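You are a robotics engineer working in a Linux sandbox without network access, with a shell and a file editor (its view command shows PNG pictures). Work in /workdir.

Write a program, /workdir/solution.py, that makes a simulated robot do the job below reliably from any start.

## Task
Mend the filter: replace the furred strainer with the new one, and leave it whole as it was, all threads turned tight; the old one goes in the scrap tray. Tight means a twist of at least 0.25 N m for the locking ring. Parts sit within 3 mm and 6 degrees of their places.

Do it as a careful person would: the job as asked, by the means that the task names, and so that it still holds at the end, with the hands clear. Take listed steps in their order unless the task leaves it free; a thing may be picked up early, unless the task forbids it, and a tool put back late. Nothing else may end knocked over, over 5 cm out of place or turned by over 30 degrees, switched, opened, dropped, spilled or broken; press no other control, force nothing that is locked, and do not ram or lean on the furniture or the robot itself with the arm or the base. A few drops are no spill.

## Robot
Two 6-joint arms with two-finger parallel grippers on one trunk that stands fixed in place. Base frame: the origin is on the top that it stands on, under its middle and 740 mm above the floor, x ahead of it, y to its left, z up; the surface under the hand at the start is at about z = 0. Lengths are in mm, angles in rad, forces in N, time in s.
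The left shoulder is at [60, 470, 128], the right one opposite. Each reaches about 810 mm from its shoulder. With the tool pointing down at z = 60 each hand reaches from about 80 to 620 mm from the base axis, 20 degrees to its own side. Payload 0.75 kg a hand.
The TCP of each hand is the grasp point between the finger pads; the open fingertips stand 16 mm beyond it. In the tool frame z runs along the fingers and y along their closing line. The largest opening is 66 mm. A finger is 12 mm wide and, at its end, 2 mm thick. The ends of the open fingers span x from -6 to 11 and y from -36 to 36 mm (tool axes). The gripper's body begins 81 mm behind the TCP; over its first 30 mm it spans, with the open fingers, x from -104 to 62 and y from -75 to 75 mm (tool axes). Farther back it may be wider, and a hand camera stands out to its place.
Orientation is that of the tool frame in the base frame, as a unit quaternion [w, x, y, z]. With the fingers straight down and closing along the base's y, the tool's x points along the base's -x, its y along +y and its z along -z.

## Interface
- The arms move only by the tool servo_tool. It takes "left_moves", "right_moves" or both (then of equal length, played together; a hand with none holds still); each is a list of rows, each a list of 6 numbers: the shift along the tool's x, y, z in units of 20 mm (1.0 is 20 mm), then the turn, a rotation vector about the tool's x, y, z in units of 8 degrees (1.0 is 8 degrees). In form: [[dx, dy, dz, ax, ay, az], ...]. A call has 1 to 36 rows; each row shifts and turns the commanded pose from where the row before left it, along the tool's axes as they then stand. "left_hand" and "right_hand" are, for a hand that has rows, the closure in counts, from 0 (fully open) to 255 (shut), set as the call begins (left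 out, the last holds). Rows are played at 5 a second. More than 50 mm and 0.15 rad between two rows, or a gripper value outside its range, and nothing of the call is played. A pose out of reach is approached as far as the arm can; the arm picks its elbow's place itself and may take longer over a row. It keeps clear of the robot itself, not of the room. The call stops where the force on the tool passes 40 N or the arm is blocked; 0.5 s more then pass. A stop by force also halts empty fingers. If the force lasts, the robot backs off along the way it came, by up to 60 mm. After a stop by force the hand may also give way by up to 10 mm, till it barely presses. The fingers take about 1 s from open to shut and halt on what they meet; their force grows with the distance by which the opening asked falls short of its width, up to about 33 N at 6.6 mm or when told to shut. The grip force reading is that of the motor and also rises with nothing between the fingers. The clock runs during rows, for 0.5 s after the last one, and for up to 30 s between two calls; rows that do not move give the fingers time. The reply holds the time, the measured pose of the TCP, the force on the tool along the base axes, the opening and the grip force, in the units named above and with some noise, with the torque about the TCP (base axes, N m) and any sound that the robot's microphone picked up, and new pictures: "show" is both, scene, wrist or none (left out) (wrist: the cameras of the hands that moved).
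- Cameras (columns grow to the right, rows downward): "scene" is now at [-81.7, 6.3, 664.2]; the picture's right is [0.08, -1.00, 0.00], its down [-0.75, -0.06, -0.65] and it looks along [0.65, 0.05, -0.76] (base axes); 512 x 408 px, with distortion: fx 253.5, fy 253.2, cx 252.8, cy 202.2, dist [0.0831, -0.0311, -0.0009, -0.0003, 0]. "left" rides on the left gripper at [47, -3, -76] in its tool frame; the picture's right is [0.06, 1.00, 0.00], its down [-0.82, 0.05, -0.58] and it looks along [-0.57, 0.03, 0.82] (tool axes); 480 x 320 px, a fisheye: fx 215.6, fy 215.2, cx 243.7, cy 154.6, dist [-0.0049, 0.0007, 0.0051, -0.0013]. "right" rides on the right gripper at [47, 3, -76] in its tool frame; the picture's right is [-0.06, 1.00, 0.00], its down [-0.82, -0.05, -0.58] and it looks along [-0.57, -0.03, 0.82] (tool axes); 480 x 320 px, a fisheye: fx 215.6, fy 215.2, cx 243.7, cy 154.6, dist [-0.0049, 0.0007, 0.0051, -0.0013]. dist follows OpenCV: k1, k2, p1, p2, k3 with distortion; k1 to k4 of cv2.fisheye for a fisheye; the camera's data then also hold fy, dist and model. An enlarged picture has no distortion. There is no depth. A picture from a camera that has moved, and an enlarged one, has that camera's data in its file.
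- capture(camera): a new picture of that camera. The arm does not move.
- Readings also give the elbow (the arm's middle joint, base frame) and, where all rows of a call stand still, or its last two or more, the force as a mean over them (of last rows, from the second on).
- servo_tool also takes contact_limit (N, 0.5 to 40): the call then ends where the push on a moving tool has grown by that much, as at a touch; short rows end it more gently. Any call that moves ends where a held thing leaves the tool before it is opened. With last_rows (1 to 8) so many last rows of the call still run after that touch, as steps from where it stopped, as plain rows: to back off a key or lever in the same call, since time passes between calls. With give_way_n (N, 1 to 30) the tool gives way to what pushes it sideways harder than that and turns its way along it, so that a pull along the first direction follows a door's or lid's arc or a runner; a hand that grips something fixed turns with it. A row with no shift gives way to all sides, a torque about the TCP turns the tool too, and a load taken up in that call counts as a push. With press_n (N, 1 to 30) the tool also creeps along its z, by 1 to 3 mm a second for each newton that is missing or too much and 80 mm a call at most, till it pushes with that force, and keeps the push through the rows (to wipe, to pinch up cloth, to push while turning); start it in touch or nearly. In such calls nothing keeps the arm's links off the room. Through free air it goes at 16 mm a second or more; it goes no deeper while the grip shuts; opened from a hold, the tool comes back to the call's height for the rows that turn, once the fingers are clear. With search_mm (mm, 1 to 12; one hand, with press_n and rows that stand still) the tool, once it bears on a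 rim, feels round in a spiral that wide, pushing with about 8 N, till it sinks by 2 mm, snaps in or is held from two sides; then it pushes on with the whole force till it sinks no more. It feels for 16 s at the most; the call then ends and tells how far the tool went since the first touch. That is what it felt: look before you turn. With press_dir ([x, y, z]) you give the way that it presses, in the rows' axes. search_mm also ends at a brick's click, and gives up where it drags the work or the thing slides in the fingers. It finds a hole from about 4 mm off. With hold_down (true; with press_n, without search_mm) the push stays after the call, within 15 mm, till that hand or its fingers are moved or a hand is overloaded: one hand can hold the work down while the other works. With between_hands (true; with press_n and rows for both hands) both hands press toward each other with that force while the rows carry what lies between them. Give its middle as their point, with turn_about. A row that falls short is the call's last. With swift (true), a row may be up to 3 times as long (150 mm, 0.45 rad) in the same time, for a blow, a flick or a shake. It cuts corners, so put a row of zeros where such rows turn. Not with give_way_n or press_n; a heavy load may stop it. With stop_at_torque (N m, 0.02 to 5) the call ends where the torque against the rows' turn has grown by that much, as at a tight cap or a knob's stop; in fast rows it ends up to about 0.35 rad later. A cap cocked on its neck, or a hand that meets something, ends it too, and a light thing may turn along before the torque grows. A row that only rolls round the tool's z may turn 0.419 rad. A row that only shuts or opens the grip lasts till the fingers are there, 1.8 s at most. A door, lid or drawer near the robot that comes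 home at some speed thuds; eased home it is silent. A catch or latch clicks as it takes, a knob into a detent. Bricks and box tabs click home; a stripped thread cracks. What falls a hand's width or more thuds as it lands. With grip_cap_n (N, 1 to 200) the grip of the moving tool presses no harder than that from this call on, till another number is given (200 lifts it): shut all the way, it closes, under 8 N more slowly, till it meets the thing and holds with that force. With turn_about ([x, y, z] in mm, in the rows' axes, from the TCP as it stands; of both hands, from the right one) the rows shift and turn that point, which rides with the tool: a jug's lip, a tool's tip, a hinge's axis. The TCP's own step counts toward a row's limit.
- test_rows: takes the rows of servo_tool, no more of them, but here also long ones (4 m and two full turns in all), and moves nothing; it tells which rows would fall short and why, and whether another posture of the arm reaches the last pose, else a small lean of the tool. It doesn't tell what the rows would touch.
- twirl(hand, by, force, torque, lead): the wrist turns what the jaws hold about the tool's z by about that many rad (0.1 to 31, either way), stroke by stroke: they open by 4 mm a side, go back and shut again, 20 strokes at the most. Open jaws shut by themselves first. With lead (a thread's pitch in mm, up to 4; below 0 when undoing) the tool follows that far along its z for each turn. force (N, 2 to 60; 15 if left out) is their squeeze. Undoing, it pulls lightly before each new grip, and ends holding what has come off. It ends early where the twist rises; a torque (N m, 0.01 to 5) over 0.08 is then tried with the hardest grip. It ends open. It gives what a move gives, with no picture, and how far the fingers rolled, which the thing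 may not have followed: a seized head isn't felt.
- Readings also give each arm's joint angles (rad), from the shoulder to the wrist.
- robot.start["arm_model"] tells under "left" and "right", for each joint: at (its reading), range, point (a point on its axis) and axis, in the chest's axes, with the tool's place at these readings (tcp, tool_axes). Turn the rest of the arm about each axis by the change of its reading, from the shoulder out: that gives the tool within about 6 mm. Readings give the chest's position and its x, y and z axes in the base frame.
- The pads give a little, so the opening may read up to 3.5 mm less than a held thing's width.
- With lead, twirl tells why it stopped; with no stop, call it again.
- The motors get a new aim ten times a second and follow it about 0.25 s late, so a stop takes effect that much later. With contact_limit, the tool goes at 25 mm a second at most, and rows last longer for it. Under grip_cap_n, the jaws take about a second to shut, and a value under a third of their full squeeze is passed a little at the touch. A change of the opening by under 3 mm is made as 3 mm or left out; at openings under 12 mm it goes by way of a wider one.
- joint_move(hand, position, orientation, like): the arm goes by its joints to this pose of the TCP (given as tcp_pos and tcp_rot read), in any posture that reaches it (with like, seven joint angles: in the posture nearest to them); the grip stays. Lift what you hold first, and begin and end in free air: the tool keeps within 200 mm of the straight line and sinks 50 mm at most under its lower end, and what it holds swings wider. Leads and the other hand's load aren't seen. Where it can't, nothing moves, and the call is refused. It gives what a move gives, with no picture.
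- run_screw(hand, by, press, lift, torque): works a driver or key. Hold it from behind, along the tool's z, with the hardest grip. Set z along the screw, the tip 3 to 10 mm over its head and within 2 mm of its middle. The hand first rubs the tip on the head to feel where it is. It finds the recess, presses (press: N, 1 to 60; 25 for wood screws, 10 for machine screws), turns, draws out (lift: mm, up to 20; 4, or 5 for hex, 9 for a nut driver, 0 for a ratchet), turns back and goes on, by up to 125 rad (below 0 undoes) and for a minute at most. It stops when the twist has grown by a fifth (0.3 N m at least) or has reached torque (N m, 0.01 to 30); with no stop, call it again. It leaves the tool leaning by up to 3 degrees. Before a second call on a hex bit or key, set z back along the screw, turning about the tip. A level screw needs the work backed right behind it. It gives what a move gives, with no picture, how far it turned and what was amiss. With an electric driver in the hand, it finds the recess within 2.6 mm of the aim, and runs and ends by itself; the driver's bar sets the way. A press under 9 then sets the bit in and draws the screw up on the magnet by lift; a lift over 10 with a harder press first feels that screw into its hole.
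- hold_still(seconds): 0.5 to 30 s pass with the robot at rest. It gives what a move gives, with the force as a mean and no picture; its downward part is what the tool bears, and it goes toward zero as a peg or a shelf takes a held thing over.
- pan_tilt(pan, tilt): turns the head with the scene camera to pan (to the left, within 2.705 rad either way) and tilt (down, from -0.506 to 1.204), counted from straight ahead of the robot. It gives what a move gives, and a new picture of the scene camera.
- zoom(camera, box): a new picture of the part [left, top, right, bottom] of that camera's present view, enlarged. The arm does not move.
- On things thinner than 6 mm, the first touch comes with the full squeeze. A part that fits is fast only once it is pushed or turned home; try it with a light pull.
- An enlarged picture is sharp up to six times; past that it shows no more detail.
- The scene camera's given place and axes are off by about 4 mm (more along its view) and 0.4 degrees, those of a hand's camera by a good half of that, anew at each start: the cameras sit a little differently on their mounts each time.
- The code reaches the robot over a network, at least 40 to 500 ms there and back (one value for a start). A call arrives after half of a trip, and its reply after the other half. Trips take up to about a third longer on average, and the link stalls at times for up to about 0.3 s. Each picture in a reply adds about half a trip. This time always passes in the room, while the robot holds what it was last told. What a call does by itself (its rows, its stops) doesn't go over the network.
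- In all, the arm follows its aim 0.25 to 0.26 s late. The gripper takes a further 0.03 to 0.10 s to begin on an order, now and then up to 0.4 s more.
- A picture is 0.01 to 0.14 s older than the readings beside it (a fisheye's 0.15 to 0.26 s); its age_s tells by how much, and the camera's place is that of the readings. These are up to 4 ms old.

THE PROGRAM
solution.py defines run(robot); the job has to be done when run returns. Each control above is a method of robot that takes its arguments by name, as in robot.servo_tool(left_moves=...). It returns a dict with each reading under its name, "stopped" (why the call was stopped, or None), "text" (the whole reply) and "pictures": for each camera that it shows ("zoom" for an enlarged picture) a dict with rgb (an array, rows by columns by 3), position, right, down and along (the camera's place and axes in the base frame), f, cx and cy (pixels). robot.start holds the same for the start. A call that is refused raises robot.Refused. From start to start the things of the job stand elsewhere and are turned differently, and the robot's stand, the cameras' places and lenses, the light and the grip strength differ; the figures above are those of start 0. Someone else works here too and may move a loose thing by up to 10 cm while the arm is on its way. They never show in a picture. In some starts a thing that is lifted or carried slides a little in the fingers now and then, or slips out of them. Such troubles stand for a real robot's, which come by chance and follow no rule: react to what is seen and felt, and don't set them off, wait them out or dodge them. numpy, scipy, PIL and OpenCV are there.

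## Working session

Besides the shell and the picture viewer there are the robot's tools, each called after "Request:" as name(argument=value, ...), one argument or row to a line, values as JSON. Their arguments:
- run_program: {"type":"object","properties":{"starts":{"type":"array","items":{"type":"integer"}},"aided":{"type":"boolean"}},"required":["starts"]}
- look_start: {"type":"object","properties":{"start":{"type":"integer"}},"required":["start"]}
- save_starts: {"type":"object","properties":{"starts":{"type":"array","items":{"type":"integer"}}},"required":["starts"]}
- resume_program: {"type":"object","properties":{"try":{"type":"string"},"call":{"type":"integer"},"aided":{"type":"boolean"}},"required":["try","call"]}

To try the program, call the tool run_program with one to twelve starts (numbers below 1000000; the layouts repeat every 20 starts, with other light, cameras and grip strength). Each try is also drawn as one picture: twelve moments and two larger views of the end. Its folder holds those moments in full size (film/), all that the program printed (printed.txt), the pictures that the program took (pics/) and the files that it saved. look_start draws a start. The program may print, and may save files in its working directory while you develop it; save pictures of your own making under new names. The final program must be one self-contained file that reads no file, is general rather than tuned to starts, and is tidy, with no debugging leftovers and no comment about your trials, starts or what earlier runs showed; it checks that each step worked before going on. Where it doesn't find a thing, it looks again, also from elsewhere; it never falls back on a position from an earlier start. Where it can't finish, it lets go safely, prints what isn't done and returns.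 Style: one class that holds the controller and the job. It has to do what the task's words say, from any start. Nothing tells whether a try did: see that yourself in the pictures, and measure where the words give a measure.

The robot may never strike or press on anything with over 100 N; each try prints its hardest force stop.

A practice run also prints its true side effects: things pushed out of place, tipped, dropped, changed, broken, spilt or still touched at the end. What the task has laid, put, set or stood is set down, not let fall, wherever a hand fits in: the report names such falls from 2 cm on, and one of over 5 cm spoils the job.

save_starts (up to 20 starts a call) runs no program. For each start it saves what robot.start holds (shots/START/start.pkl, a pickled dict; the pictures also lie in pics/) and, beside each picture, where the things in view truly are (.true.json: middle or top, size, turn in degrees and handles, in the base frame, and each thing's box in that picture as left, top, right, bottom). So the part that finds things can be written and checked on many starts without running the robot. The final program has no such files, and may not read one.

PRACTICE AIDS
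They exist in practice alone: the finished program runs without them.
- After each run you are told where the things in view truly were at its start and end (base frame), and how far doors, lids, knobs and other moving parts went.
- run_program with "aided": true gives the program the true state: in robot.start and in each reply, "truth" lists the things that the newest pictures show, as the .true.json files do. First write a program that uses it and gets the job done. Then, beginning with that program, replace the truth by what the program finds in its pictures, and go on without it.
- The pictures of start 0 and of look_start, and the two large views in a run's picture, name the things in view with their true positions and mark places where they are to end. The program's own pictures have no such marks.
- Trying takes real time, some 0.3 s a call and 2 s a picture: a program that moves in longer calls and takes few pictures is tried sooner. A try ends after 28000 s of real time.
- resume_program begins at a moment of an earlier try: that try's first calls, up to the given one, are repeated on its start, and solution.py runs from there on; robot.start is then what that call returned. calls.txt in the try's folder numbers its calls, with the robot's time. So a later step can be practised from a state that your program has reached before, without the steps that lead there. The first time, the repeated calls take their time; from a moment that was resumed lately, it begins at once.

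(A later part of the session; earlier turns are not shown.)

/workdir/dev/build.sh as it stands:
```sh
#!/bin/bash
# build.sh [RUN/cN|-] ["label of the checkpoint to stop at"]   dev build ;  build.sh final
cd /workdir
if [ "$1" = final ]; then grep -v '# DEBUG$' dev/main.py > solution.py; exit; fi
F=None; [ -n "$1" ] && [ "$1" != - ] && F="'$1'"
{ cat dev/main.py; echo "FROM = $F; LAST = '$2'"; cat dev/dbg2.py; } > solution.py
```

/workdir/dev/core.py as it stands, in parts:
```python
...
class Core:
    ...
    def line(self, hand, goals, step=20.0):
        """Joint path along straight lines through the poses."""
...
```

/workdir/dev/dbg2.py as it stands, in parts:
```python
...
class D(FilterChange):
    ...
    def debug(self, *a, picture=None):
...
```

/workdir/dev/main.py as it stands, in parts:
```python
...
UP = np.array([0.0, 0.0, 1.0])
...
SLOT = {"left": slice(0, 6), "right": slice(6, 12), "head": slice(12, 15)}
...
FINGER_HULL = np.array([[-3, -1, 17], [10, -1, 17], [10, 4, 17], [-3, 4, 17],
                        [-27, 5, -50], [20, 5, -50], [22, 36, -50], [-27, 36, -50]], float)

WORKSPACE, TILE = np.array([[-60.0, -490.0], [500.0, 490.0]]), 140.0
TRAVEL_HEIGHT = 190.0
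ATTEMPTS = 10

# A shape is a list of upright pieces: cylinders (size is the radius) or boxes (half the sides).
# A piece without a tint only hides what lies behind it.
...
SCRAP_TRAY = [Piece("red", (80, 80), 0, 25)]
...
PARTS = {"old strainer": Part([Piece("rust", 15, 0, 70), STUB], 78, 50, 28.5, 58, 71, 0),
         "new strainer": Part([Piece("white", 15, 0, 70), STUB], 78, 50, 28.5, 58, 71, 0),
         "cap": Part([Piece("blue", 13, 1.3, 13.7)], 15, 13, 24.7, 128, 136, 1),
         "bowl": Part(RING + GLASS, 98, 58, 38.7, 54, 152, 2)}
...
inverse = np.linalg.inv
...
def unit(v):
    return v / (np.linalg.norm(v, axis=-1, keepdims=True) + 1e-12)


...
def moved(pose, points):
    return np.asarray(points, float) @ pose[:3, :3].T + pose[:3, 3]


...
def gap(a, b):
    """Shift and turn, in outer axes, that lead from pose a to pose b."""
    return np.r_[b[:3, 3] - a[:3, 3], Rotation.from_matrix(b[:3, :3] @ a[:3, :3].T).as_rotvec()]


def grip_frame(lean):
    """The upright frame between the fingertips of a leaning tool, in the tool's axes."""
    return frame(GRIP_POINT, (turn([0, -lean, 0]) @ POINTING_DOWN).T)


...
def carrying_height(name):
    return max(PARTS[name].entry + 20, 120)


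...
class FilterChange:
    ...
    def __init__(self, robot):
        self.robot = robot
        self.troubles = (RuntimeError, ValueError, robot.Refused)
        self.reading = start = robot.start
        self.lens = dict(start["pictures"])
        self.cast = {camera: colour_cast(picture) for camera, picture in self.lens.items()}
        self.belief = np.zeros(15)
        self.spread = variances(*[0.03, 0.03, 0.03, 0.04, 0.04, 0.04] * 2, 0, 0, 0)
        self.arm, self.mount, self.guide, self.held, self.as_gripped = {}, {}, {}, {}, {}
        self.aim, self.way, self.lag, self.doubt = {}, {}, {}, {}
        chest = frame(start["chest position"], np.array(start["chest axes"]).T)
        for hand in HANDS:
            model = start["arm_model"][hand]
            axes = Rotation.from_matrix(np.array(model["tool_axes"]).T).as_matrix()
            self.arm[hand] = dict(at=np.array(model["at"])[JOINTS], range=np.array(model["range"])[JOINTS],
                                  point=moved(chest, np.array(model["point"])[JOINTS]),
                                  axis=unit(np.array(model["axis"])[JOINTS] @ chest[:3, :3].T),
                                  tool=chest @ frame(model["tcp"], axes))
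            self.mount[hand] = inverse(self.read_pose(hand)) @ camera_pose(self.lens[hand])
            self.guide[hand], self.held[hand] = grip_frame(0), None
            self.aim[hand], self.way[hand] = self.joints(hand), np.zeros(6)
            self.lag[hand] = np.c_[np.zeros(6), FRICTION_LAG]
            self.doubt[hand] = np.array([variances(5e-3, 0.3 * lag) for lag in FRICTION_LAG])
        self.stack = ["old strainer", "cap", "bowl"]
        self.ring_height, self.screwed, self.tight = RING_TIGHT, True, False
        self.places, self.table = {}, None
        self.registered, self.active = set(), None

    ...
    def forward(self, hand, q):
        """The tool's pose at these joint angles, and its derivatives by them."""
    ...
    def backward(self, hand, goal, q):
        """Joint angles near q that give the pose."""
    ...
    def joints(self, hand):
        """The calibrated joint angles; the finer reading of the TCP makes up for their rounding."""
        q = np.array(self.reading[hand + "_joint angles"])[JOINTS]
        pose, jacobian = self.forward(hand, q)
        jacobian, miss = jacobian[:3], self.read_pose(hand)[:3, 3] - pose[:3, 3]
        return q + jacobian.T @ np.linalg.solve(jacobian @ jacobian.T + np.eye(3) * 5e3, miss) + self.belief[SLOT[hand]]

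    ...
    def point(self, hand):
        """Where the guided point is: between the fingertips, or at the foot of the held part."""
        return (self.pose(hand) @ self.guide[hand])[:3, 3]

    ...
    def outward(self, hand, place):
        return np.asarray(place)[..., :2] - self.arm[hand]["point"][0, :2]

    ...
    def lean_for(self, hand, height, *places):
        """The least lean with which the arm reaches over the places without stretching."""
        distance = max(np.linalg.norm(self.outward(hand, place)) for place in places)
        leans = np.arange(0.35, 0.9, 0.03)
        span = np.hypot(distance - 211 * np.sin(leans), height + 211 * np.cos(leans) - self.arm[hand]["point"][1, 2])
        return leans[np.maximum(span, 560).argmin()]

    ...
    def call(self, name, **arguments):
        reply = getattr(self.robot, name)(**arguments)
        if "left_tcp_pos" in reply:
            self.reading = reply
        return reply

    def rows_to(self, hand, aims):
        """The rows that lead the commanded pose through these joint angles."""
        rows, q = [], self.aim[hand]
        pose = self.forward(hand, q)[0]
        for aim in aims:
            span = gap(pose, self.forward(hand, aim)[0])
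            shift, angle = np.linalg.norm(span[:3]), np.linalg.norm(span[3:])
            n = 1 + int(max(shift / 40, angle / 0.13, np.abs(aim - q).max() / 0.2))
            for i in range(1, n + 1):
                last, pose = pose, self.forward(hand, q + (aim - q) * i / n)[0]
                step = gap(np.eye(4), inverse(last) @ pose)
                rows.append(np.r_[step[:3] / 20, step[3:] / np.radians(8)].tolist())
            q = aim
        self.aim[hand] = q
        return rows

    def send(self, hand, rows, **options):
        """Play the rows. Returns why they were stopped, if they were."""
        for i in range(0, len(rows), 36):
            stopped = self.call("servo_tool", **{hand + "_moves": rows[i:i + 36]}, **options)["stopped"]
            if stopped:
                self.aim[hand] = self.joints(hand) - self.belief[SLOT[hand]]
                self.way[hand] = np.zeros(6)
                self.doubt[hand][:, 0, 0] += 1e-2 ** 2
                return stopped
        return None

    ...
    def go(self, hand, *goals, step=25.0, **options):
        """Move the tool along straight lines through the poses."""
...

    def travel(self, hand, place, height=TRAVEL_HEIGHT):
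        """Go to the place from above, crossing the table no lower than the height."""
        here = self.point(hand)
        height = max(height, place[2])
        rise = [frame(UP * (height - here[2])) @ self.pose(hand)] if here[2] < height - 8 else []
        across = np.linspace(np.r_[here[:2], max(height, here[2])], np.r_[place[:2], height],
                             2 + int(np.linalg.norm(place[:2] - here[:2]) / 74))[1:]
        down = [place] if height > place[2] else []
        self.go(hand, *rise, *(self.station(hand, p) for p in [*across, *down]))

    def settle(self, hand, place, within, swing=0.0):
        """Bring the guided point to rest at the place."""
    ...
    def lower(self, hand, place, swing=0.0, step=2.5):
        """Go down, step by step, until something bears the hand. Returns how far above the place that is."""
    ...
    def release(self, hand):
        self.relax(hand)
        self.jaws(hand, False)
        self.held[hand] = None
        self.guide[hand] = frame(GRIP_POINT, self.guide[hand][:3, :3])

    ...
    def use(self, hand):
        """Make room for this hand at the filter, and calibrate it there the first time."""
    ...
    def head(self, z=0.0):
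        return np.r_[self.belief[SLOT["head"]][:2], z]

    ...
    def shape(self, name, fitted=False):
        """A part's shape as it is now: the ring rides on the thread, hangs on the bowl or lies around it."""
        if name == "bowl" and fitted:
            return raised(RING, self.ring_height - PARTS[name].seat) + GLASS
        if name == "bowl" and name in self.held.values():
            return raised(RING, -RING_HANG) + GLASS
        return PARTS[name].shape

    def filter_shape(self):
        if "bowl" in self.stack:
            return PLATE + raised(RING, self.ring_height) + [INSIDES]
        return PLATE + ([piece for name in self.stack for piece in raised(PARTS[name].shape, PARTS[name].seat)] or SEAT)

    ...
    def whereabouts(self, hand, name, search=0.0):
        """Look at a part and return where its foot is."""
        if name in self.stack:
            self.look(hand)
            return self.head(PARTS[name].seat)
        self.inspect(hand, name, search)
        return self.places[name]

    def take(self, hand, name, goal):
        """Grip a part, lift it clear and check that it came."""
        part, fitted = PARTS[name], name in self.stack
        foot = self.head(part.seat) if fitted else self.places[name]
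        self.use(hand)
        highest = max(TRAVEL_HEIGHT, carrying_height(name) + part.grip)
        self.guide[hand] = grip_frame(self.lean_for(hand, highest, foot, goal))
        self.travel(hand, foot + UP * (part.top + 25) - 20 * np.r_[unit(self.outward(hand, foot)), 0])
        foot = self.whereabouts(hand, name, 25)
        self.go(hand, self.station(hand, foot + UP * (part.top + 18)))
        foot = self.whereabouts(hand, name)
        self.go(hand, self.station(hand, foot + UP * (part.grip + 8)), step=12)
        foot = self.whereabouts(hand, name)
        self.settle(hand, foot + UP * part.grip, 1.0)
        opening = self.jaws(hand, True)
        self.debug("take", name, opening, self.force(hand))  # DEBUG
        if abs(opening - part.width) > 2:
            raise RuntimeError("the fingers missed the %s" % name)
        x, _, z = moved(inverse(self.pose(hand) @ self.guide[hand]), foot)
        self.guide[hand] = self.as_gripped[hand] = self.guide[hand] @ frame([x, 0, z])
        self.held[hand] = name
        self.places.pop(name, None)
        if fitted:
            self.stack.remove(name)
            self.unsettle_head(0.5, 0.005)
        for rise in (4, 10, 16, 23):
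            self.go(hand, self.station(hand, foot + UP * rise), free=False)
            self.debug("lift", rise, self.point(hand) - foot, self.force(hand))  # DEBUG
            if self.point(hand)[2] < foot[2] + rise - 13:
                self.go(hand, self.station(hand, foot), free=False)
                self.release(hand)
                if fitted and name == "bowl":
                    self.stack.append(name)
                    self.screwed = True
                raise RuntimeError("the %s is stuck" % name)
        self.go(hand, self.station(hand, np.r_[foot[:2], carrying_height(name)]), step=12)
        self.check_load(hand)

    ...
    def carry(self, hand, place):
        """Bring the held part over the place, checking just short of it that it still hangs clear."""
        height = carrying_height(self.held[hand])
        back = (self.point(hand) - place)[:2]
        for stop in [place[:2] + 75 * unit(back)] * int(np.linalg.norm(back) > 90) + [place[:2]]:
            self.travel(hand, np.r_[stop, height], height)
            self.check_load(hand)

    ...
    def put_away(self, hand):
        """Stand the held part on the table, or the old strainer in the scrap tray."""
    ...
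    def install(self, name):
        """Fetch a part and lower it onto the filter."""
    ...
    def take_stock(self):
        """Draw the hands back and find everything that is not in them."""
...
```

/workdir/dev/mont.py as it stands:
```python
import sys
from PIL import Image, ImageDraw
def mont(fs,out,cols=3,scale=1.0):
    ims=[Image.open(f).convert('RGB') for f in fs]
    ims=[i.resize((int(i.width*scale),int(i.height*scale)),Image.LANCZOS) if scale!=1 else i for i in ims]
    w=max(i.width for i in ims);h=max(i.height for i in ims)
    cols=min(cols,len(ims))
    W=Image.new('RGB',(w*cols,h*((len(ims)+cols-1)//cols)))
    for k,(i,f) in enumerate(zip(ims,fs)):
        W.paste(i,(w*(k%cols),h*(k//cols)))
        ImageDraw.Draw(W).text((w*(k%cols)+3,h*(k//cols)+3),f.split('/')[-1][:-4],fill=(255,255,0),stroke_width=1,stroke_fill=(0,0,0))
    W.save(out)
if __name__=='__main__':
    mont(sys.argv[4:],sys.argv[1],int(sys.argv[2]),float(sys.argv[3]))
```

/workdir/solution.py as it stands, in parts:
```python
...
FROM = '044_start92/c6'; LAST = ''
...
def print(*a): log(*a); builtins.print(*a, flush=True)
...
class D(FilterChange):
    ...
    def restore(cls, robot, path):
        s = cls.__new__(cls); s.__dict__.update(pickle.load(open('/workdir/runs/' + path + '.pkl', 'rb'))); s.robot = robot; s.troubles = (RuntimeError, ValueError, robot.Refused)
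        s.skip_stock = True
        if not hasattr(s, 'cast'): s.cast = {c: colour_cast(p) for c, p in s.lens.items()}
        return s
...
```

```bash
cd /workdir; python3 - <<'E'
s=open('dev/main.py').read()
def rep(a,b):
    global s
    assert s.count(a)==1,a
    s=s.replace(a,b)
rep('''                        [-27, 5, -50], [20, 5, -50], [22, 36, -50], [-27, 36, -50]], float)
''','''                        [-27, 5, -50], [20, 5, -50], [22, 36, -50], [-27, 36, -50]], float)

# The open hand in the tool's axes: points along its fingers and on the front of its body.
OPEN_FINGER = np.linspace(FINGER_HULL[:4], FINGER_HULL[4:], 6).reshape(-1, 3) + [0, 33, 0]
OPEN_HAND = np.r_[OPEN_FINGER, OPEN_FINGER * [1, -1, 1],
                  list(product(np.linspace(-104, 62, 8), np.linspace(-75, 75, 7), [-81]))]
''')
rep('''TRAVEL_HEIGHT = 190.0
''','''TRAVEL_HEIGHT, MAST_ROOM = 190.0, 150.0
''')
rep('''def grip_frame(lean):
''','''def row_between(a, b):
    """The row for the servo that leads from pose a to pose b."""
    step = gap(np.eye(4), inverse(a) @ b)
    return np.r_[step[:3] / 20, step[3:] / np.radians(8)].tolist()


def off_mast(xy):
    """The nearest place over which a hand passes clear of the camera's mast."""
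    return unit(xy) * max(np.linalg.norm(xy), MAST_ROOM)


def grip_frame(lean):
''')
rep('''                step = gap(np.eye(4), inverse(last) @ pose)
                rows.append(np.r_[step[:3] / 20, step[3:] / np.radians(8)].tolist())
''','''                rows.append(row_between(last, pose))
''')
rep('''    def send(self, hand, rows, **options):
        """Play the rows. Returns why they were stopped, if they were."""
        for i in range(0, len(rows), 36):
            stopped = self.call("servo_tool", **{hand + "_moves": rows[i:i + 36]}, **options)["stopped"]
            if stopped:
''','''    def can_reach(self, hand, goals):
        """Whether the arm gets to each of these poses without meeting the robot's own body."""
        try:
            aims = [self.backward(hand, goal, self.joints(hand)) - self.belief[SLOT[hand]] for goal in goals]
        except RuntimeError:
            return False
        poses = [self.forward(hand, q)[0] for q in (self.aim[hand], *(aims + self.lag[hand][:, 0]))]
        rows = [row_between(a, b) for a, b in zip(poses, poses[1:])]
        return "fall short" not in self.call("test_rows", **{hand + "_moves": rows})["text"]

    def send(self, hand, rows, **options):
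        """Play the rows. Returns why they were stopped, if they were."""
        for i in range(0, len(rows), 36):
            reply = self.call("servo_tool", **{hand + "_moves": rows[i:i + 36]}, **options)
            stopped = reply["stopped"] or ("the %s arm fell short" % hand if "out of reach" in reply["text"] else None)
            if stopped:
''')
rep('''    def travel(self, hand, place, height=TRAVEL_HEIGHT):''','''    def travel(self, hand, place, height=TRAVEL_HEIGHT, swing=0.0):''')
rep('''        across = np.linspace(np.r_[here[:2], max(height, here[2])], np.r_[place[:2], height],
                             2 + int(np.linalg.norm(place[:2] - here[:2]) / 74))[1:]
        down = [place] if height > place[2] else []
        self.go(hand, *rise, *(self.station(hand, p) for p in [*across, *down]))
''','''        line = np.linspace(np.r_[here[:2], max(height, here[2])], np.r_[place[:2], height],
                           2 + int(np.linalg.norm(place[:2] - here[:2]) / 74))
        across = [self.station(hand, np.r_[off_mast(p[:2]), p[2]]) for p in line[1:-1]]
        down = [self.station(hand, p, swing) for p in ([line[-1], place] if height > place[2] else [place])]
        self.go(hand, *rise, *across, *down)
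''')
rep('''        self.places, self.table = {}, None
''','''        self.places, self.table, self.tried = {}, None, []
''')
rep('''    def take(self, hand, name, goal):
''','''    def clearance(self, name, tool):
        """How far the open hand at this pose keeps from the things around a part."""
        things = [(place, SCRAP_TRAY if other == "scrap tray" else self.shape(other))
                  for other, place in self.places.items() if other != name]
        if name not in self.stack:
            things.append((self.head(), self.filter_shape()))
        points = moved(tool, OPEN_HAND)
        return min(np.maximum(np.linalg.norm(points[:, :2] - place[:2], axis=1) - np.linalg.norm(piece.size),
                              points[:, 2] - piece.high).min() for place, shape in things for piece in shape)

    def choose_approach(self, hand, name, foot, goal):
        """Set the hand's lean and return its swing: clear of the robot and of other things, and not tried in vain."""
        grip = foot + UP * PARTS[name].grip
        best_lean = self.lean_for(hand, max(TRAVEL_HEIGHT, carrying_height(name) + PARTS[name].grip), foot, goal)
        tried = [swing for other, place, swing in self.tried if other == name and np.linalg.norm(place - foot) < 20]
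        ways = []
        for lean, swing in product({best_lean, 0.05, 0.2, 0.35, 0.55, 0.7}, np.linspace(-1.5, 1.5, 11)):
            self.guide[hand] = grip_frame(lean)
            cost = 3 * abs(swing) + 15 * abs(lean - best_lean) + 6 * sum(abs(swing - old) < 0.4 for old in tried)
            ways.append((cost - min(self.clearance(name, self.station(hand, grip, swing)), 12), lean, swing))
        around = [np.r_[grip[:2], TRAVEL_HEIGHT], *(grip + [x, y, 0] for x, y in product((-8, 8), repeat=2))]
        for _, lean, swing in sorted(ways):
            self.guide[hand] = grip_frame(lean)
            if self.can_reach(hand, [self.station(hand, place, swing) for place in around]):
                self.debug("approach", name, foot, best_lean, lean, swing, self.clearance(name, self.station(hand, grip, swing)))  # DEBUG
                self.tried.append((name, foot, swing))
                return swing
        raise RuntimeError("the %s cannot be got at" % name)

    def take(self, hand, name, goal):
''')
rep('''        highest = max(TRAVEL_HEIGHT, carrying_height(name) + part.grip)
        self.guide[hand] = grip_frame(self.lean_for(hand, highest, foot, goal))
        self.travel(hand, foot + UP * (part.top + 25) - 20 * np.r_[unit(self.outward(hand, foot)), 0])
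        foot = self.whereabouts(hand, name, 25)
        self.go(hand, self.station(hand, foot + UP * (part.top + 18)))
        foot = self.whereabouts(hand, name)
        self.go(hand, self.station(hand, foot + UP * (part.grip + 8)), step=12)
        foot = self.whereabouts(hand, name)
        self.settle(hand, foot + UP * part.grip, 1.0)
''','''        swing = self.choose_approach(hand, name, foot, goal)
        station = partial(self.station, hand, swing=swing)
        self.travel(hand, foot + UP * (part.top + 25), swing=swing)
        foot = self.whereabouts(hand, name, 25)
        self.go(hand, station(foot + UP * (part.top + 18)))
        foot = self.whereabouts(hand, name)
        self.go(hand, station(foot + UP * (part.grip + 8)), step=12)
        foot = self.whereabouts(hand, name)
        self.settle(hand, foot + UP * part.grip, 1.0, swing)
''')
rep('''            self.go(hand, self.station(hand, foot + UP * rise), free=False)
''','''            self.go(hand, station(foot + UP * rise), free=False)
''')
rep('''                self.go(hand, self.station(hand, foot), free=False)
''','''                self.go(hand, station(foot), free=False)
''')
rep('''        self.go(hand, self.station(hand, np.r_[foot[:2], carrying_height(name)]), step=12)
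''','''        self.go(hand, station(np.r_[foot[:2], carrying_height(name)]), step=12)
''')
rep('''        for stop in [place[:2] + 75 * unit(back)] * int(''','''        for stop in [off_mast(place[:2] + 75 * unit(back))] * int(''')
open('dev/main.py','w').write(s)
E
grep -v '# DEBUG$' dev/main.py | awk 'length>120'; grep -h "spot" runs/042_*/log.txt | awk '{print $3,$4,$5,$6,$7}' | tr '\n' ';'
```

```text
right [140. -80.] 18.73 dbg/133_28.jpg;right [ 35. -205.] 5.0;left [355. 85.] 18.0 dbg/142_31.jpg;left [ 65. 135.] 18.48;left [100. 110.] 18.66 dbg/136_28.jpg;left [340. 475.] 17.95 dbg/168_37.jpg;left [360. 120.] 18.0 dbg/125_28.jpg;left [ 65. 140.] 18.92;left [250. -15.] 18.12 dbg/134_28.jpg;left [155. 140.] 18.64 dbg/167_37.jpg;left [255. 20.] 17.95 dbg/127_28.jpg;left [150. 165.] 18.21 dbg/163_37.jpg;right [175. -10.] 19.19 dbg/129_28.jpg;right [ 185. -190.] 18.62;right [215. -10.] 21.3 dbg/163_36.jpg;right [ 185. -190.] 18.94;left [170. -40.] 18.35 dbg/136_28.jpg;left [100. 130.] 19.63 dbg/171_37.jpg;left [265. 5.] 17.95 dbg/147_28.jpg;left [165. 155.] 19.1 dbg/182_37.jpg;left [195. 10.] 18.89 dbg/142_28.jpg;left [115. 175.] 20.88 dbg/179_37.jpg;right [ 80. -125.] 18.41;right [ 335. -415.] 20.35;
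```

```bash
cd /workdir; cat > dev/x47.py <<'E'

TARGETS = [(-20, -79), (70, -45), (60, -310), (353, -78), (366, -165), (279, -178), (128, -112), (276, 22), (212, -250), (-55, -65)]
def stand(d, target):
    hand = 'right'; target = np.r_[target, 0.]
    d.use(hand); keep = list(d.stack); d.stack = ['new strainer']
    swing = d.choose_approach(hand, 'cap', target, d.head()); guide = d.guide[hand]; d.stack = keep
    def forced(*a): d.guide[hand] = guide; return 0.0
    d.choose_approach = forced
    try: d.take(hand, 'cap', d.head())
    finally: del d.choose_approach
    d.travel(hand, target + UP * 156, 156, swing); d.go(hand, d.station(hand, target + UP * 18, swing), step=12)
    d.lower(hand, target, swing); foot = d.point(hand); d.release(hand); d.go(hand, d.station(hand, foot + UP * 170, swing), step=12)
    d.tried = []
def run(robot):
    d = D.restore(robot, FROM); d.skip_stock = False; d.tried = []
    for target in TARGETS:
        print('--- target', target, 'call', d.ncall)
        try: stand(d, target)
        except d.troubles as t: print('placing:', t)
        for i in range(4):
            try:
                d.take_stock()
                if 'cap' in d.stack: break
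                print('cap', d.places.get('cap'), 'bowl', d.places.get('bowl'), 'head', d.head())
                if d.held['right']: d.put_away('right')
                d.install('cap'); print('installed, swing', d.tried[-1][2]); break
            except d.troubles as t: print('Trouble:', t)
E
dev/build.sh 044_start92/c6 && cat dev/x47.py >> solution.py
```

```text
(no output)
```

Request:
resume_program(
  try="044_start92",
  call=277,
)

```text
start 92: the program crashed; ended at 1862 s after 1044 calls; force stops 4, the hardest at 40 N; side effects: wf cap is still touched; picture: runs/047_start92/film.png
truly, at the start (base frame, mm): inlet filter head middle [208.0, -27.0, 36.0], turned -45.0 degrees; new strainer middle [230.0, 222.0, 43.0], turned -90.0 degrees; centring cap middle [208.0, -27.0, 136.0], turned -45.0 degrees; filter bowl middle [208.0, -27.0, 103.0], turned -45.0 degrees; locking ring middle [208.0, -27.0, 54.0], turned -45.0 degrees; furred strainer middle [208.0, -27.0, 97.0], turned -45.0 degrees; scrap top [320.0, -288.0, 4.0], turned -118.0 degrees; scrap tray middle [320.0, -288.0, 13.0], turned -118.0 degrees; filter leaflet middle [555.0, -15.0, 133.0], turned -89.0 degrees; cartridge tray middle [290.0, 277.0, 7.0], turned -90.0 degrees
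truly, at the end (base frame, mm): inlet filter head middle [202.0, -45.0, 36.0], turned -48.0 degrees; new strainer middle [174.0, 131.0, 15.0], turned -83.0 degrees; centring cap middle [312.0, -429.0, 160.0], turned 102.0 degrees; filter bowl middle [316.0, -128.0, 49.0], turned -63.0 degrees; locking ring middle [317.0, -127.0, 10.0], turned -41.0 degrees; furred strainer middle [319.0, -299.0, 43.0], turned -84.0 degrees; scrap top [320.0, -288.0, 4.0], turned -118.0 degrees; scrap tray middle [320.0, -288.0, 13.0], turned -118.0 degrees; cartridge tray middle [290.0, 277.0, 7.0], turned -90.0 degrees
 the tool passed its limit at 40 N (the readings are from after the stop); the commanded pose is now the measured one
[1016] TEXT servo_tool ['stopped in row 27 (right hand): the force on the tool passed its limit at 40 N (the readings are from after the stop); the commanded pose is now the
Trouble: stopped in row 27 (right hand): the force on the tool passed its limit at 40 N (the readings are from after the stop); the commanded pose is now the measured one
cap [214.98 -27.41   2.  ] bowl [ 317.37 -134.07    2.  ] head [202.81 -49.95   0.  ]
[1049] TEXT test_rows ['every row is in reach']
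[1050] STOPPED servo_tool stopped in row 25 (right hand): the force on the tool passed its limit at 40 N (the readings are from after the stop); the commanded pose is now the measured one
[1050] TEXT servo_tool ['stopped in row 25 (right hand): the force on the tool passed its limit at 40 N (the readings are from after the stop); the commanded pose is now the
Trouble: stopped in row 25 (right hand): the force on the tool passed its limit at 40 N (the readings are from after the stop); the commanded pose is now the measured one
Trouble: the cap is not to be seen
cap [215.18 -27.84   2.  ] bowl [ 317.37 -134.07    2.  ] head [202.81 -49.95   0.  ]
[1127] TEXT test_rows ['every row is in reach']
Trouble: the cap is not where it was
--- target (276, 22) call 1129
[1130] TEXT test_rows ['every row is in reach']
placing: the cap is not where it was
cap [ 203.71 -213.78    2.  ] bowl [ 317.34 -134.06    2.  ] head [202.46 -50.37   0.  ]
[1184] TEXT test_rows ['every row is in reach']
Trouble: the right hand feels nothing under it
Trouble: the new strainer is not to be seen
Trouble: the new strainer is not to be seen
Trouble: the new strainer is not to be seen
--- target (212, -250) call 1319
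[1321] TEXT test_rows ['every row is in reach']
Traceback (most recent call last):
  File "solution.py", line 1303, in run
    try: stand(d, target)
         ~~~~~^^^^^^^^^^^
  File "solution.py", line 1294, in stand
    try: d.take(hand, 'cap', d.head())
         ~~~~~~^^^^^^^^^^^^^^^^^^^^^^^
  File "solution.py", line 1012, in take
    foot = self.head(part.seat) if fitted else self.places[name]
                                               ~~~~~~~~~~~^^^^^^
KeyError: 'cap'
```

```bash
cd /workdir; grep -h "target\|approach\|Trouble\|placing\|installed\|take cap\|STOPPED\|TEXT servo\|^cap" runs/047_start92/log.txt | cut -c1-200
```

```text
--- target (-20, -79) call 277
[287] approach cap [-20. -79.   0.] 0.35 0.55 0.0 70.68 
[298] take cap 25.0 [ 1.3 -2.8 -0.5] 
cap [-22.19 -84.84   2.  ] bowl [ 315.61 -134.68    2.  ] head [202.71 -50.08   0.  ]
[344] approach cap [-22.19 -84.84   2.  ] 0.35 0.35 -0.9 93.29 
[354] take cap 24.8 [-1.1  3.7  0.3] 
installed, swing -0.9
--- target (70, -45) call 382
[386] approach cap [ 70. -45.   0.] 0.35 0.35 1.2 18.49 
[394] take cap 25.0 [-0.6 -1.1  2.9] 
cap [ 69.31 -52.86   2.  ] bowl [ 315.58 -134.67    2.  ] head [202.72 -50.06   0.  ]
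[437] approach cap [ 69.31 -52.86   2.  ] 0.35 0.35 1.2 20.4 
[447] take cap 24.5 [ 0.   0.6 -0.3] 
installed, swing 1.1999999999999997
--- target (60, -310) call 477
[495] approach cap [  60. -310.    0.] 0.35 0.05 0.0 80.49 
[506] take cap 25.0 [-0.4 -3.4  0.1] 
cap [  56.03 -319.65    2.  ] bowl [ 315.57 -134.66    2.  ] head [202.75 -50.05   0.  ]
[561] approach cap [  56.03 -319.65    2.  ] 0.35 0.05 0.0 84.52 
[571] take cap 25.0 [-0.9  2.2  0.4] 
installed, swing 0.0
--- target (353, -78) call 606
[607] approach cap [353. -78.   0.] 0.35 0.05 0.0 5.44 
[615] take cap 25.0 [-1.4 -3.8  0.3] 
cap [351.81 -87.99   2.  ] bowl [ 316.16 -134.43    2.  ] head [202.76 -50.05   0.  ]
[653] approach cap [351.81 -87.99   2.  ] 0.35 0.05 0.0 7.44 
Trouble: something is in the way of the right hand
cap [351.85 -87.99   2.  ] bowl [ 317.43 -134.09    2.  ] head [202.77 -50.05   0.  ]
[686] approach cap [351.85 -87.99   2.  ] 0.35 0.05 -0.6 7.44 
[698] take cap 24.7 [-0.6 -0.3 -0.3] 
installed, swing -0.6000000000000001
--- target (366, -165) call 726
[727] approach cap [ 366. -165.    0.] 0.35 0.35 0.9 0.44 
[735] take cap 24.8 [-1.   0.2  3.5] 
cap [ 363.77 -175.75    2.  ] bowl [ 317.43 -134.09    2.  ] head [202.78 -50.05   0.  ]
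[774] approach cap [ 363.77 -175.75    2.  ] 0.35 0.35 0.6 0.04 
[783] take cap 25.0 [ 2.5  2.8 -0.6] 
installed, swing 0.6000000000000001
--- target (279, -178) call 810
[811] approach cap [ 279. -178.    0.] 0.35 0.35 0.6 -2.31 
[825] take cap 25.0 [1.5 3.9 0. ] 
cap [216.29 -27.9    2.  ] bowl [ 317.36 -134.07    2.  ] head [202.76 -50.04   0.  ]
[872] approach cap [216.29 -27.9    2.  ] 0.35 0.35 -0.6 -4.64 
[873] STOPPED servo_tool stopped in row 27 (right hand): the force on the tool passed its limit at 40 N (the readings are from after the stop); the commanded pose is now the measured one
[873] TEXT servo_tool ['stopped in row 27 (right hand): the force on the tool passed its limit at 40 N (the readings are from after the stop); the commanded pose is now the
Trouble: stopped in row 27 (right hand): the force on the tool passed its limit at 40 N (the readings are from after the stop); the commanded pose is now the measured one
cap [215.03 -28.83   2.  ] bowl [ 317.39 -134.08    2.  ] head [202.77 -50.04   0.  ]
[906] approach cap [215.03 -28.83   2.  ] 0.35 0.35 0.3 -6.67 
Trouble: the cap is not where it was
cap [215.2  -29.02   2.  ] bowl [ 317.35 -134.06    2.  ] head [202.76 -50.04   0.  ]
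[941] approach cap [215.2  -29.02   2.  ] 0.35 0.35 -0.6 -5.13 
Trouble: the cap is not where it was
cap [216.38 -27.52   2.  ] bowl [ 317.34 -134.06    2.  ] head [202.75 -50.03   0.  ]
[976] approach cap [216.38 -27.52   2.  ] 0.35 0.35 0.0 -7.23 
Trouble: the cap is not where it was
--- target (128, -112) call 980
[981] approach cap [ 128. -112.    0.] 0.35 0.35 -0.6 2.94 
[982] STOPPED servo_tool stopped in row 13 (right hand): the force on the tool passed its limit at 40 N (the readings are from after the stop); the commanded pose is now the measured one
[982] TEXT servo_tool ['stopped in row 13 (right hand): the force on the tool passed its limit at 40 N (the readings are from after the stop); the commanded pose is now the
placing: stopped in row 13 (right hand): the force on the tool passed its limit at 40 N (the readings are from after the stop); the commanded pose is now the measured one
cap [215.88 -27.91   2.  ] bowl [ 317.35 -134.05    2.  ] head [202.79 -49.95   0.  ]
[1015] approach cap [215.88 -27.91   2.  ] 0.35 0.35 -0.6 -4.9 
[1016] STOPPED servo_tool stopped in row 27 (right hand): the force on the tool passed its limit at 40 N (the readings are from after the stop); the commanded pose is now the measured one
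[1016] TEXT servo_tool ['stopped in row 27 (right hand): the force on the tool passed its limit at 40 N (the readings are from after the stop); the commanded pose is now the
Trouble: stopped in row 27 (right hand): the force on the tool passed its limit at 40 N (the readings are from after the stop); the commanded pose is now the measured one
cap [214.98 -27.41   2.  ] bowl [ 317.37 -134.07    2.  ] head [202.81 -49.95   0.  ]
[1049] approach cap [214.98 -27.41   2.  ] 0.35 0.35 0.3 -6.28 
[1050] STOPPED servo_tool stopped in row 25 (right hand): the force on the tool passed its limit at 40 N (the readings are from after the stop); the commanded pose is now the measured one
[1050] TEXT servo_tool ['stopped in row 25 (right hand): the force on the tool passed its limit at 40 N (the readings are from after the stop); the commanded pose is now the
Trouble: stopped in row 25 (right hand): the force on the tool passed its limit at 40 N (the readings are from after the stop); the commanded pose is now the measured one
Trouble: the cap is not to be seen
cap [215.18 -27.84   2.  ] bowl [ 317.37 -134.07    2.  ] head [202.81 -49.95   0.  ]
[1127] approach cap [215.18 -27.84   2.  ] 0.35 0.35 0.9 -19.0 
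Trouble: the cap is not where it was
--- target (276, 22) call 1129
[1130] approach cap [276.  22.   0.] 0.35 0.2 -0.3 8.46 
placing: the cap is not where it was
cap [ 203.71 -213.78    2.  ] bowl [ 317.34 -134.06    2.  ] head [202.46 -50.37   0.  ]
[1184] approach cap [ 203.71 -213.78    2.  ] 0.35 0.35 -1.2 16.49 
[1193] take cap 24.7 [ 0.9  2.1 -0.4] 
Trouble: the right hand feels nothing under it
Trouble: the new strainer is not to be seen
Trouble: the new strainer is not to be seen
Trouble: the new strainer is not to be seen
--- target (212, -250) call 1319
[1321] approach cap [ 212. -250.    0.] 0.35 0.35 -1.5 5.68 
```

```bash
cd /workdir; awk '/target \(279/,/\[873\]/' runs/047_start92/log.txt | grep -A22 "===== stock" | cut -c1-170; awk '/target \(353/,/Trouble/' runs/047_start92/log.txt | tail -12 | cut -c1-170; ls runs/047_start92/dbg | awk -F_ '$1>=855 && $1<=872' | tr '\n' ' '; ls runs/047_start92/pics | grep scene.png | tr '\n' ' '
```

```text
CHECKPOINT c19 call 839 clock 1194.7 real 1076 ===== stock
[848] sight scene blue [4.23 5.87 0.93 0.07 0.09 5.49] [0.33 0.33 0.99 0.32 0.29 0.15] 0.96 n 1 dbg/848_185.jpg
      part filter [202.76 -50.04   0.93] tilt [0.   0.11]
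[849] sight scene white [-0.44  0.14 -0.13 -0.02 -0.01  0.  ] [0.64 0.52 1.8  0.33 0.38 0.06] 1.0 n 1 dbg/849_186.jpg
      part new strainer [202.95 -50.34  58.8 ] tilt [-0.01  0.09]
[850] sight scene blue [ 1.06 -0.63 -3.52  0.07  0.32  0.  ] [0.71 0.65 1.83 1.63 1.64 0.06] 0.49 n 1 dbg/850_187.jpg
      part cap [202.54 -48.57 125.41] tilt [-0.16  0.4 ]
[852] sight scene red [ -8.01  -2.67 -12.09  -0.11   0.16   3.15] [0.87 0.19 1.09 0.27 0.21 0.18] 0.97 n 1 dbg/852_188.jpg
      part scrap tray [ 328.24 -301.84  -12.09] tilt [-0.2  -0.01]
[854] sight scene rust [-7.41  1.93 -0.57 -0.06  0.08 -0.08] [ 1.91  1.43  3.14  0.31  0.35 11.38] 0.83 n 1 dbg/854_189.jpg
      part old strainer [ 320.59 -308.07   -0.57] tilt [0.08 0.06]
[856] sight scene blue [-1.85  0.32  0.12 -0.   -0.   -0.05] [ 1.75  1.26  3.6   0.4   0.4  11.39] 0.5 n 1 dbg/856_190.jpg
[857] sight scene blue [-8.41  3.96 -0.22 -0.01  0.    0.51] [ 1.76  1.26  3.67  0.4   0.4  10.72] 0.54 n 1 dbg/857_191.jpg
[858] sight scene blue [-3.26 -4.8  -0.15  0.03 -0.    0.01] [ 2.06  0.29  3.92  0.4   0.4  11.4 ] 0.38 n 1 dbg/858_192.jpg
[861] sight left blue [-2.81  4.27 -0.07 -0.02  0.01  0.01] [ 0.99  5.93  3.57  0.4   0.39 11.4 ] 0.39 n 1 dbg/861_193.jpg
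[862] sight left blue [-2.67 -1.6   0.46 -0.01  0.01 -0.04] [ 0.92  5.46  3.37  0.4   0.39 11.4 ] 0.45 n 1 dbg/862_194.jpg
[863] sight left blue [ 1.95  0.84  0.12 -0.    0.    0.  ] [ 4.11  3.3   3.67  0.4   0.4  11.4 ] 0.4 n 1 dbg/863_195.jpg
[867] sight left blue [ 4.29 -1.9   0.1   0.    0.01  0.  ] [ 0.47  3.79  3.87  0.4   0.39 11.4 ] 0.79 n 1 dbg/867_196.jpg
      part cap [216.29 -27.9    0.1 ] tilt [ 0.01 -0.  ]
[870] sight scene dark [ 1.36 -0.07 -1.11  0.25 -0.1   0.04] [ 1.03  0.37  1.59  0.17  0.26 11.38] 0.97 n 1 dbg/870_197.jpg
      part bowl [ 317.36 -134.07   -1.11] tilt [-0.1  -0.25]
STOCK ['new strainer'] {'scrap tray': array([ 328.24, -301.84,    4.  ]), 'old strainer': array([ 320.59, -308.07,    2.  ]), 'cap': array([216.29, -27.9 ,   2.  ]), 'bow
cap [216.29 -27.9    2.  ] bowl [ 317.36 -134.07    2.  ] head [202.76 -50.04   0.  ]
STOCK ['new strainer'] {'scrap tray': array([ 328.31, -301.88,    4.  ]), 'old strainer': array([ 320.69, -308.13,    2.  ]), 'cap': array([351.81, -87.99,   2.  ]), 'bow
cap [351.81 -87.99   2.  ] bowl [ 316.16 -134.43    2.  ] head [202.76 -50.05   0.  ]
CHECKPOINT c14 call 652 clock 938.5 real 702 ===== install cap
[653] TEXT test_rows ['every row is in reach']
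[653] approach cap [351.81 -87.99   2.  ] 0.35 0.05 0.0 7.44 
[655] sight right blue [ 2.44 11.48 -2.18 -0.01  0.    0.  ] [0.34 0.29 0.76 0.55 0.55 0.06] 0.93 n 2 dbg/655_140.jpg
      part cap [354.25 -76.5   -0.18] tilt [0.   0.01]
[657] sight right blue [-0.52 -0.26  0.05  0.    0.02  0.  ] [0.23 0.25 0.69 0.55 0.55 0.06] 1.0 n 1 dbg/657_141.jpg
      part cap [353.73 -76.76  -0.13] tilt [ 0.02 -0.  ]
[659] sight right blue [ 0.58  0.72 -0.25  0.    0.01  0.  ] [0.25 0.26 0.64 0.55 0.55 0.06] 0.96 n 1 dbg/659_142.jpg
      part cap [354.31 -76.04  -0.37] tilt [ 0.01 -0.  ]
Trouble: something is in the way of the right hand
856_190.jpg 857_191.jpg 858_192.jpg 861_193.jpg 862_194.jpg 863_195.jpg 867_196.jpg 870_197.jpg 1003_scene.png 1004_scene.png 1008_scene.png 1010_scene.png 1012_scene.png 1026_scene.png 1042_scene.png 1043_scene.png 1047_scene.png 1049_scene.png 1051_scene.png 1065_scene.png 1076_scene.png 1077_scene.png 1081_scene.png 1083_scene.png 1085_scene.png 1099_scene.png 1110_scene.png 1111_scene.png 1115_scene.png 1117_scene.png 1119_scene.png 1154_scene.png 1155_scene.png 1159_scene.png 1161_scene.png 1163_scene.png 1177_scene.png 1192_scene.png 1193_scene.png 1198_scene.png 1200_scene.png 1202_scene.png 1225_scene.png 1234_scene.png 1286_scene.png 1287_scene.png 1291_scene.png 1293_scene.png 1295_scene.png 1317_scene.png 1318_scene.png 1322_scene.png 1324_scene.png 1326_scene.png 1348_scene.png 1349_scene.png 1353_scene.png 1355_scene.png 1357_scene.png 368_scene.png 369_scene.png 373_scene.png 375_scene.png 377_scene.png 379_scene.png 467_scene.png 468_scene.png 472_scene.png 474_scene.png 476_scene.png 478_scene.png 580_scene.png 581_scene.png 585_scene.png 587_scene.png 589_scene.png 591_scene.png 691_scene.png 692_scene.png 696_scene.png 698_scene.png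 700_scene.png 702_scene.png 724_scene.png 725_scene.png 729_scene.png 731_scene.png 733_scene.png 735_scene.png 813_scene.png 814_scene.png 818_scene.png 820_scene.png 822_scene.png 824_scene.png 899_scene.png 900_scene.png 904_scene.png 906_scene.png 908_scene.png 922_scene.png 933_scene.png 934_scene.png 938_scene.png 940_scene.png 942_scene.png 956_scene.png 968_scene.png 969_scene.png 973_scene.png 975_scene.png 977_scene.png 991_scene.png 
```

```bash
cd /workdir/runs/047_start92; python3 /workdir/dev/mont.py /tmp/m.png 4 0.55 dbg/850_187.jpg dbg/856_190.jpg dbg/857_191.jpg dbg/858_192.jpg dbg/861_193.jpg dbg/867_196.jpg dbg/870_197.jpg dbg/659_142.jpg; python3 - <<'E'
import cv2,numpy as np
m=cv2.imread('/tmp/m.png')
a=cv2.resize(cv2.imread('pics/906_scene.png')[130:290,200:400],None,fx=3,fy=3,interpolation=cv2.INTER_CUBIC)
import glob
b=[cv2.resize(cv2.imread(f),(720,480)) for f in sorted(glob.glob('pics/91[0-9]_left.png'))[-1:]]
r=np.hstack([a]+b); w=max(r.shape[1],m.shape[1])
cv2.imwrite('/tmp/m.png',np.vstack([np.pad(x,((0,0),(0,w-x.shape[1]),(0,0))) for x in (m,r)]))
E
```

```text
(no output)
```

View /tmp/m.png

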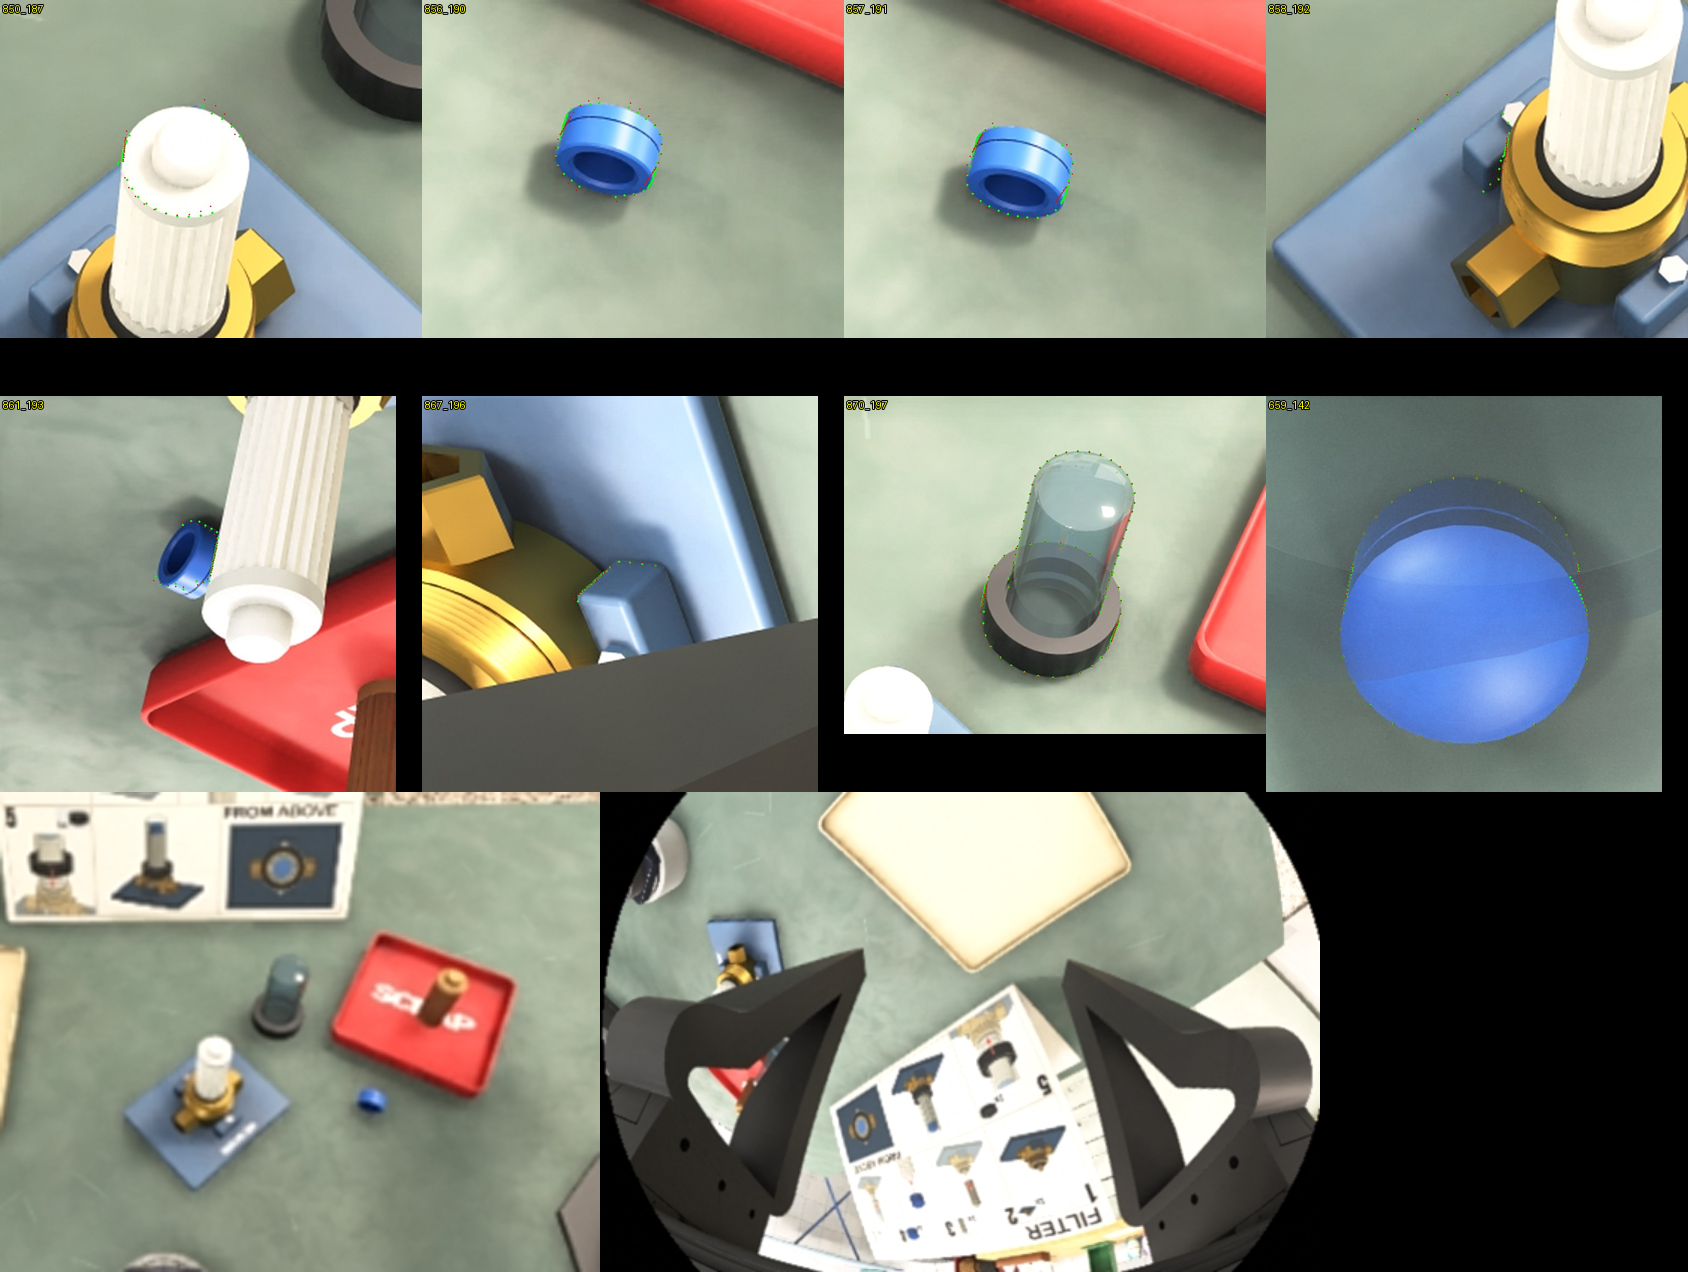

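```bash
cd /workdir; awk '/target \(279/,/c19/' runs/047_start92/log.txt | cut -c1-170 | tail -42
```

```text
--- target (279, -178) call 810
[811] TEXT test_rows ['every row is in reach']
[811] approach cap [ 279. -178.    0.] 0.35 0.35 0.6 -2.31 
[813] sight right blue [-0.33  0.3   0.89 -0.06  0.03  0.04] [0.1  0.13 0.24 0.07 0.06 0.12] 1.0 n 1 dbg/813_181.jpg
[813]   surprise 1.62 
      head [201.62 -40.  ] yaw 132.2 err off [  1.68   1.33  -5.5   21.09 -13.88 -48.32]
[815] sight right blue [ 0.04 -0.19 -0.54 -0.01 -0.03 -0.06] [0.1  0.13 0.23 0.07 0.05 0.11] 1.0 n 1 dbg/815_182.jpg
[815]   surprise 0.7 
      head [201.59 -40.08] yaw 132.2 err off [  2.03   0.37  -5.84  20.84 -12.46 -48.62]
[817] sight right blue [ 0.13  0.22 -0.    0.02 -0.04 -0.02] [0.1  0.13 0.21 0.07 0.05 0.11] 1.0 n 1 dbg/817_183.jpg
[817]   surprise 0.16 
      head [201.59 -40.1 ] yaw 132.2 err off [  2.03   0.67  -6.23  20.2  -12.32 -48.87]
[824] settle 7 [ 0.71  0.09 -0.12] 
[825] take cap 25.0 [1.5 3.9 0. ] 
[826] lift 4 [ 0.72 -0.17  5.27] [-0.4 -1.  -2.6] 
[827] lift 10 [ 0.46 -1.04  9.98] [ 0.1 -0.7 -2.5] 
[828] lift 16 [ 0.42 -0.84 16.17] [ 0.2 -0.7 -2.1] 
[829] lift 23 [ 0.66 -0.06 22.78] [ 0.3 -0.2 -2.5] 
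[831] sight right blue [-0.06 -0.08  0.01 -0.07  0.2  -0.  ] [0.85 0.2  0.74 1.04 2.27 0.06] 1.0 n 1 dbg/831_184.jpg
      part cap [202.16 -40.36 156.29] tilt [0.05 0.47]
      hold [-0.04  0.07 12.86]
[834] lower 22.7 [1.85 2.9  2.  ] [-2.6 -4.7 10.7] 
[835] lower 20.2 [2.5  4.36 3.93] [ 0.4 -0.1 13.4] 
[836] lower 17.7 [2.3  5.4  4.52] [ 0.2  1.9 15.4] 
CHECKPOINT c19 call 839 clock 1194.7 real 1076 ===== stock
```

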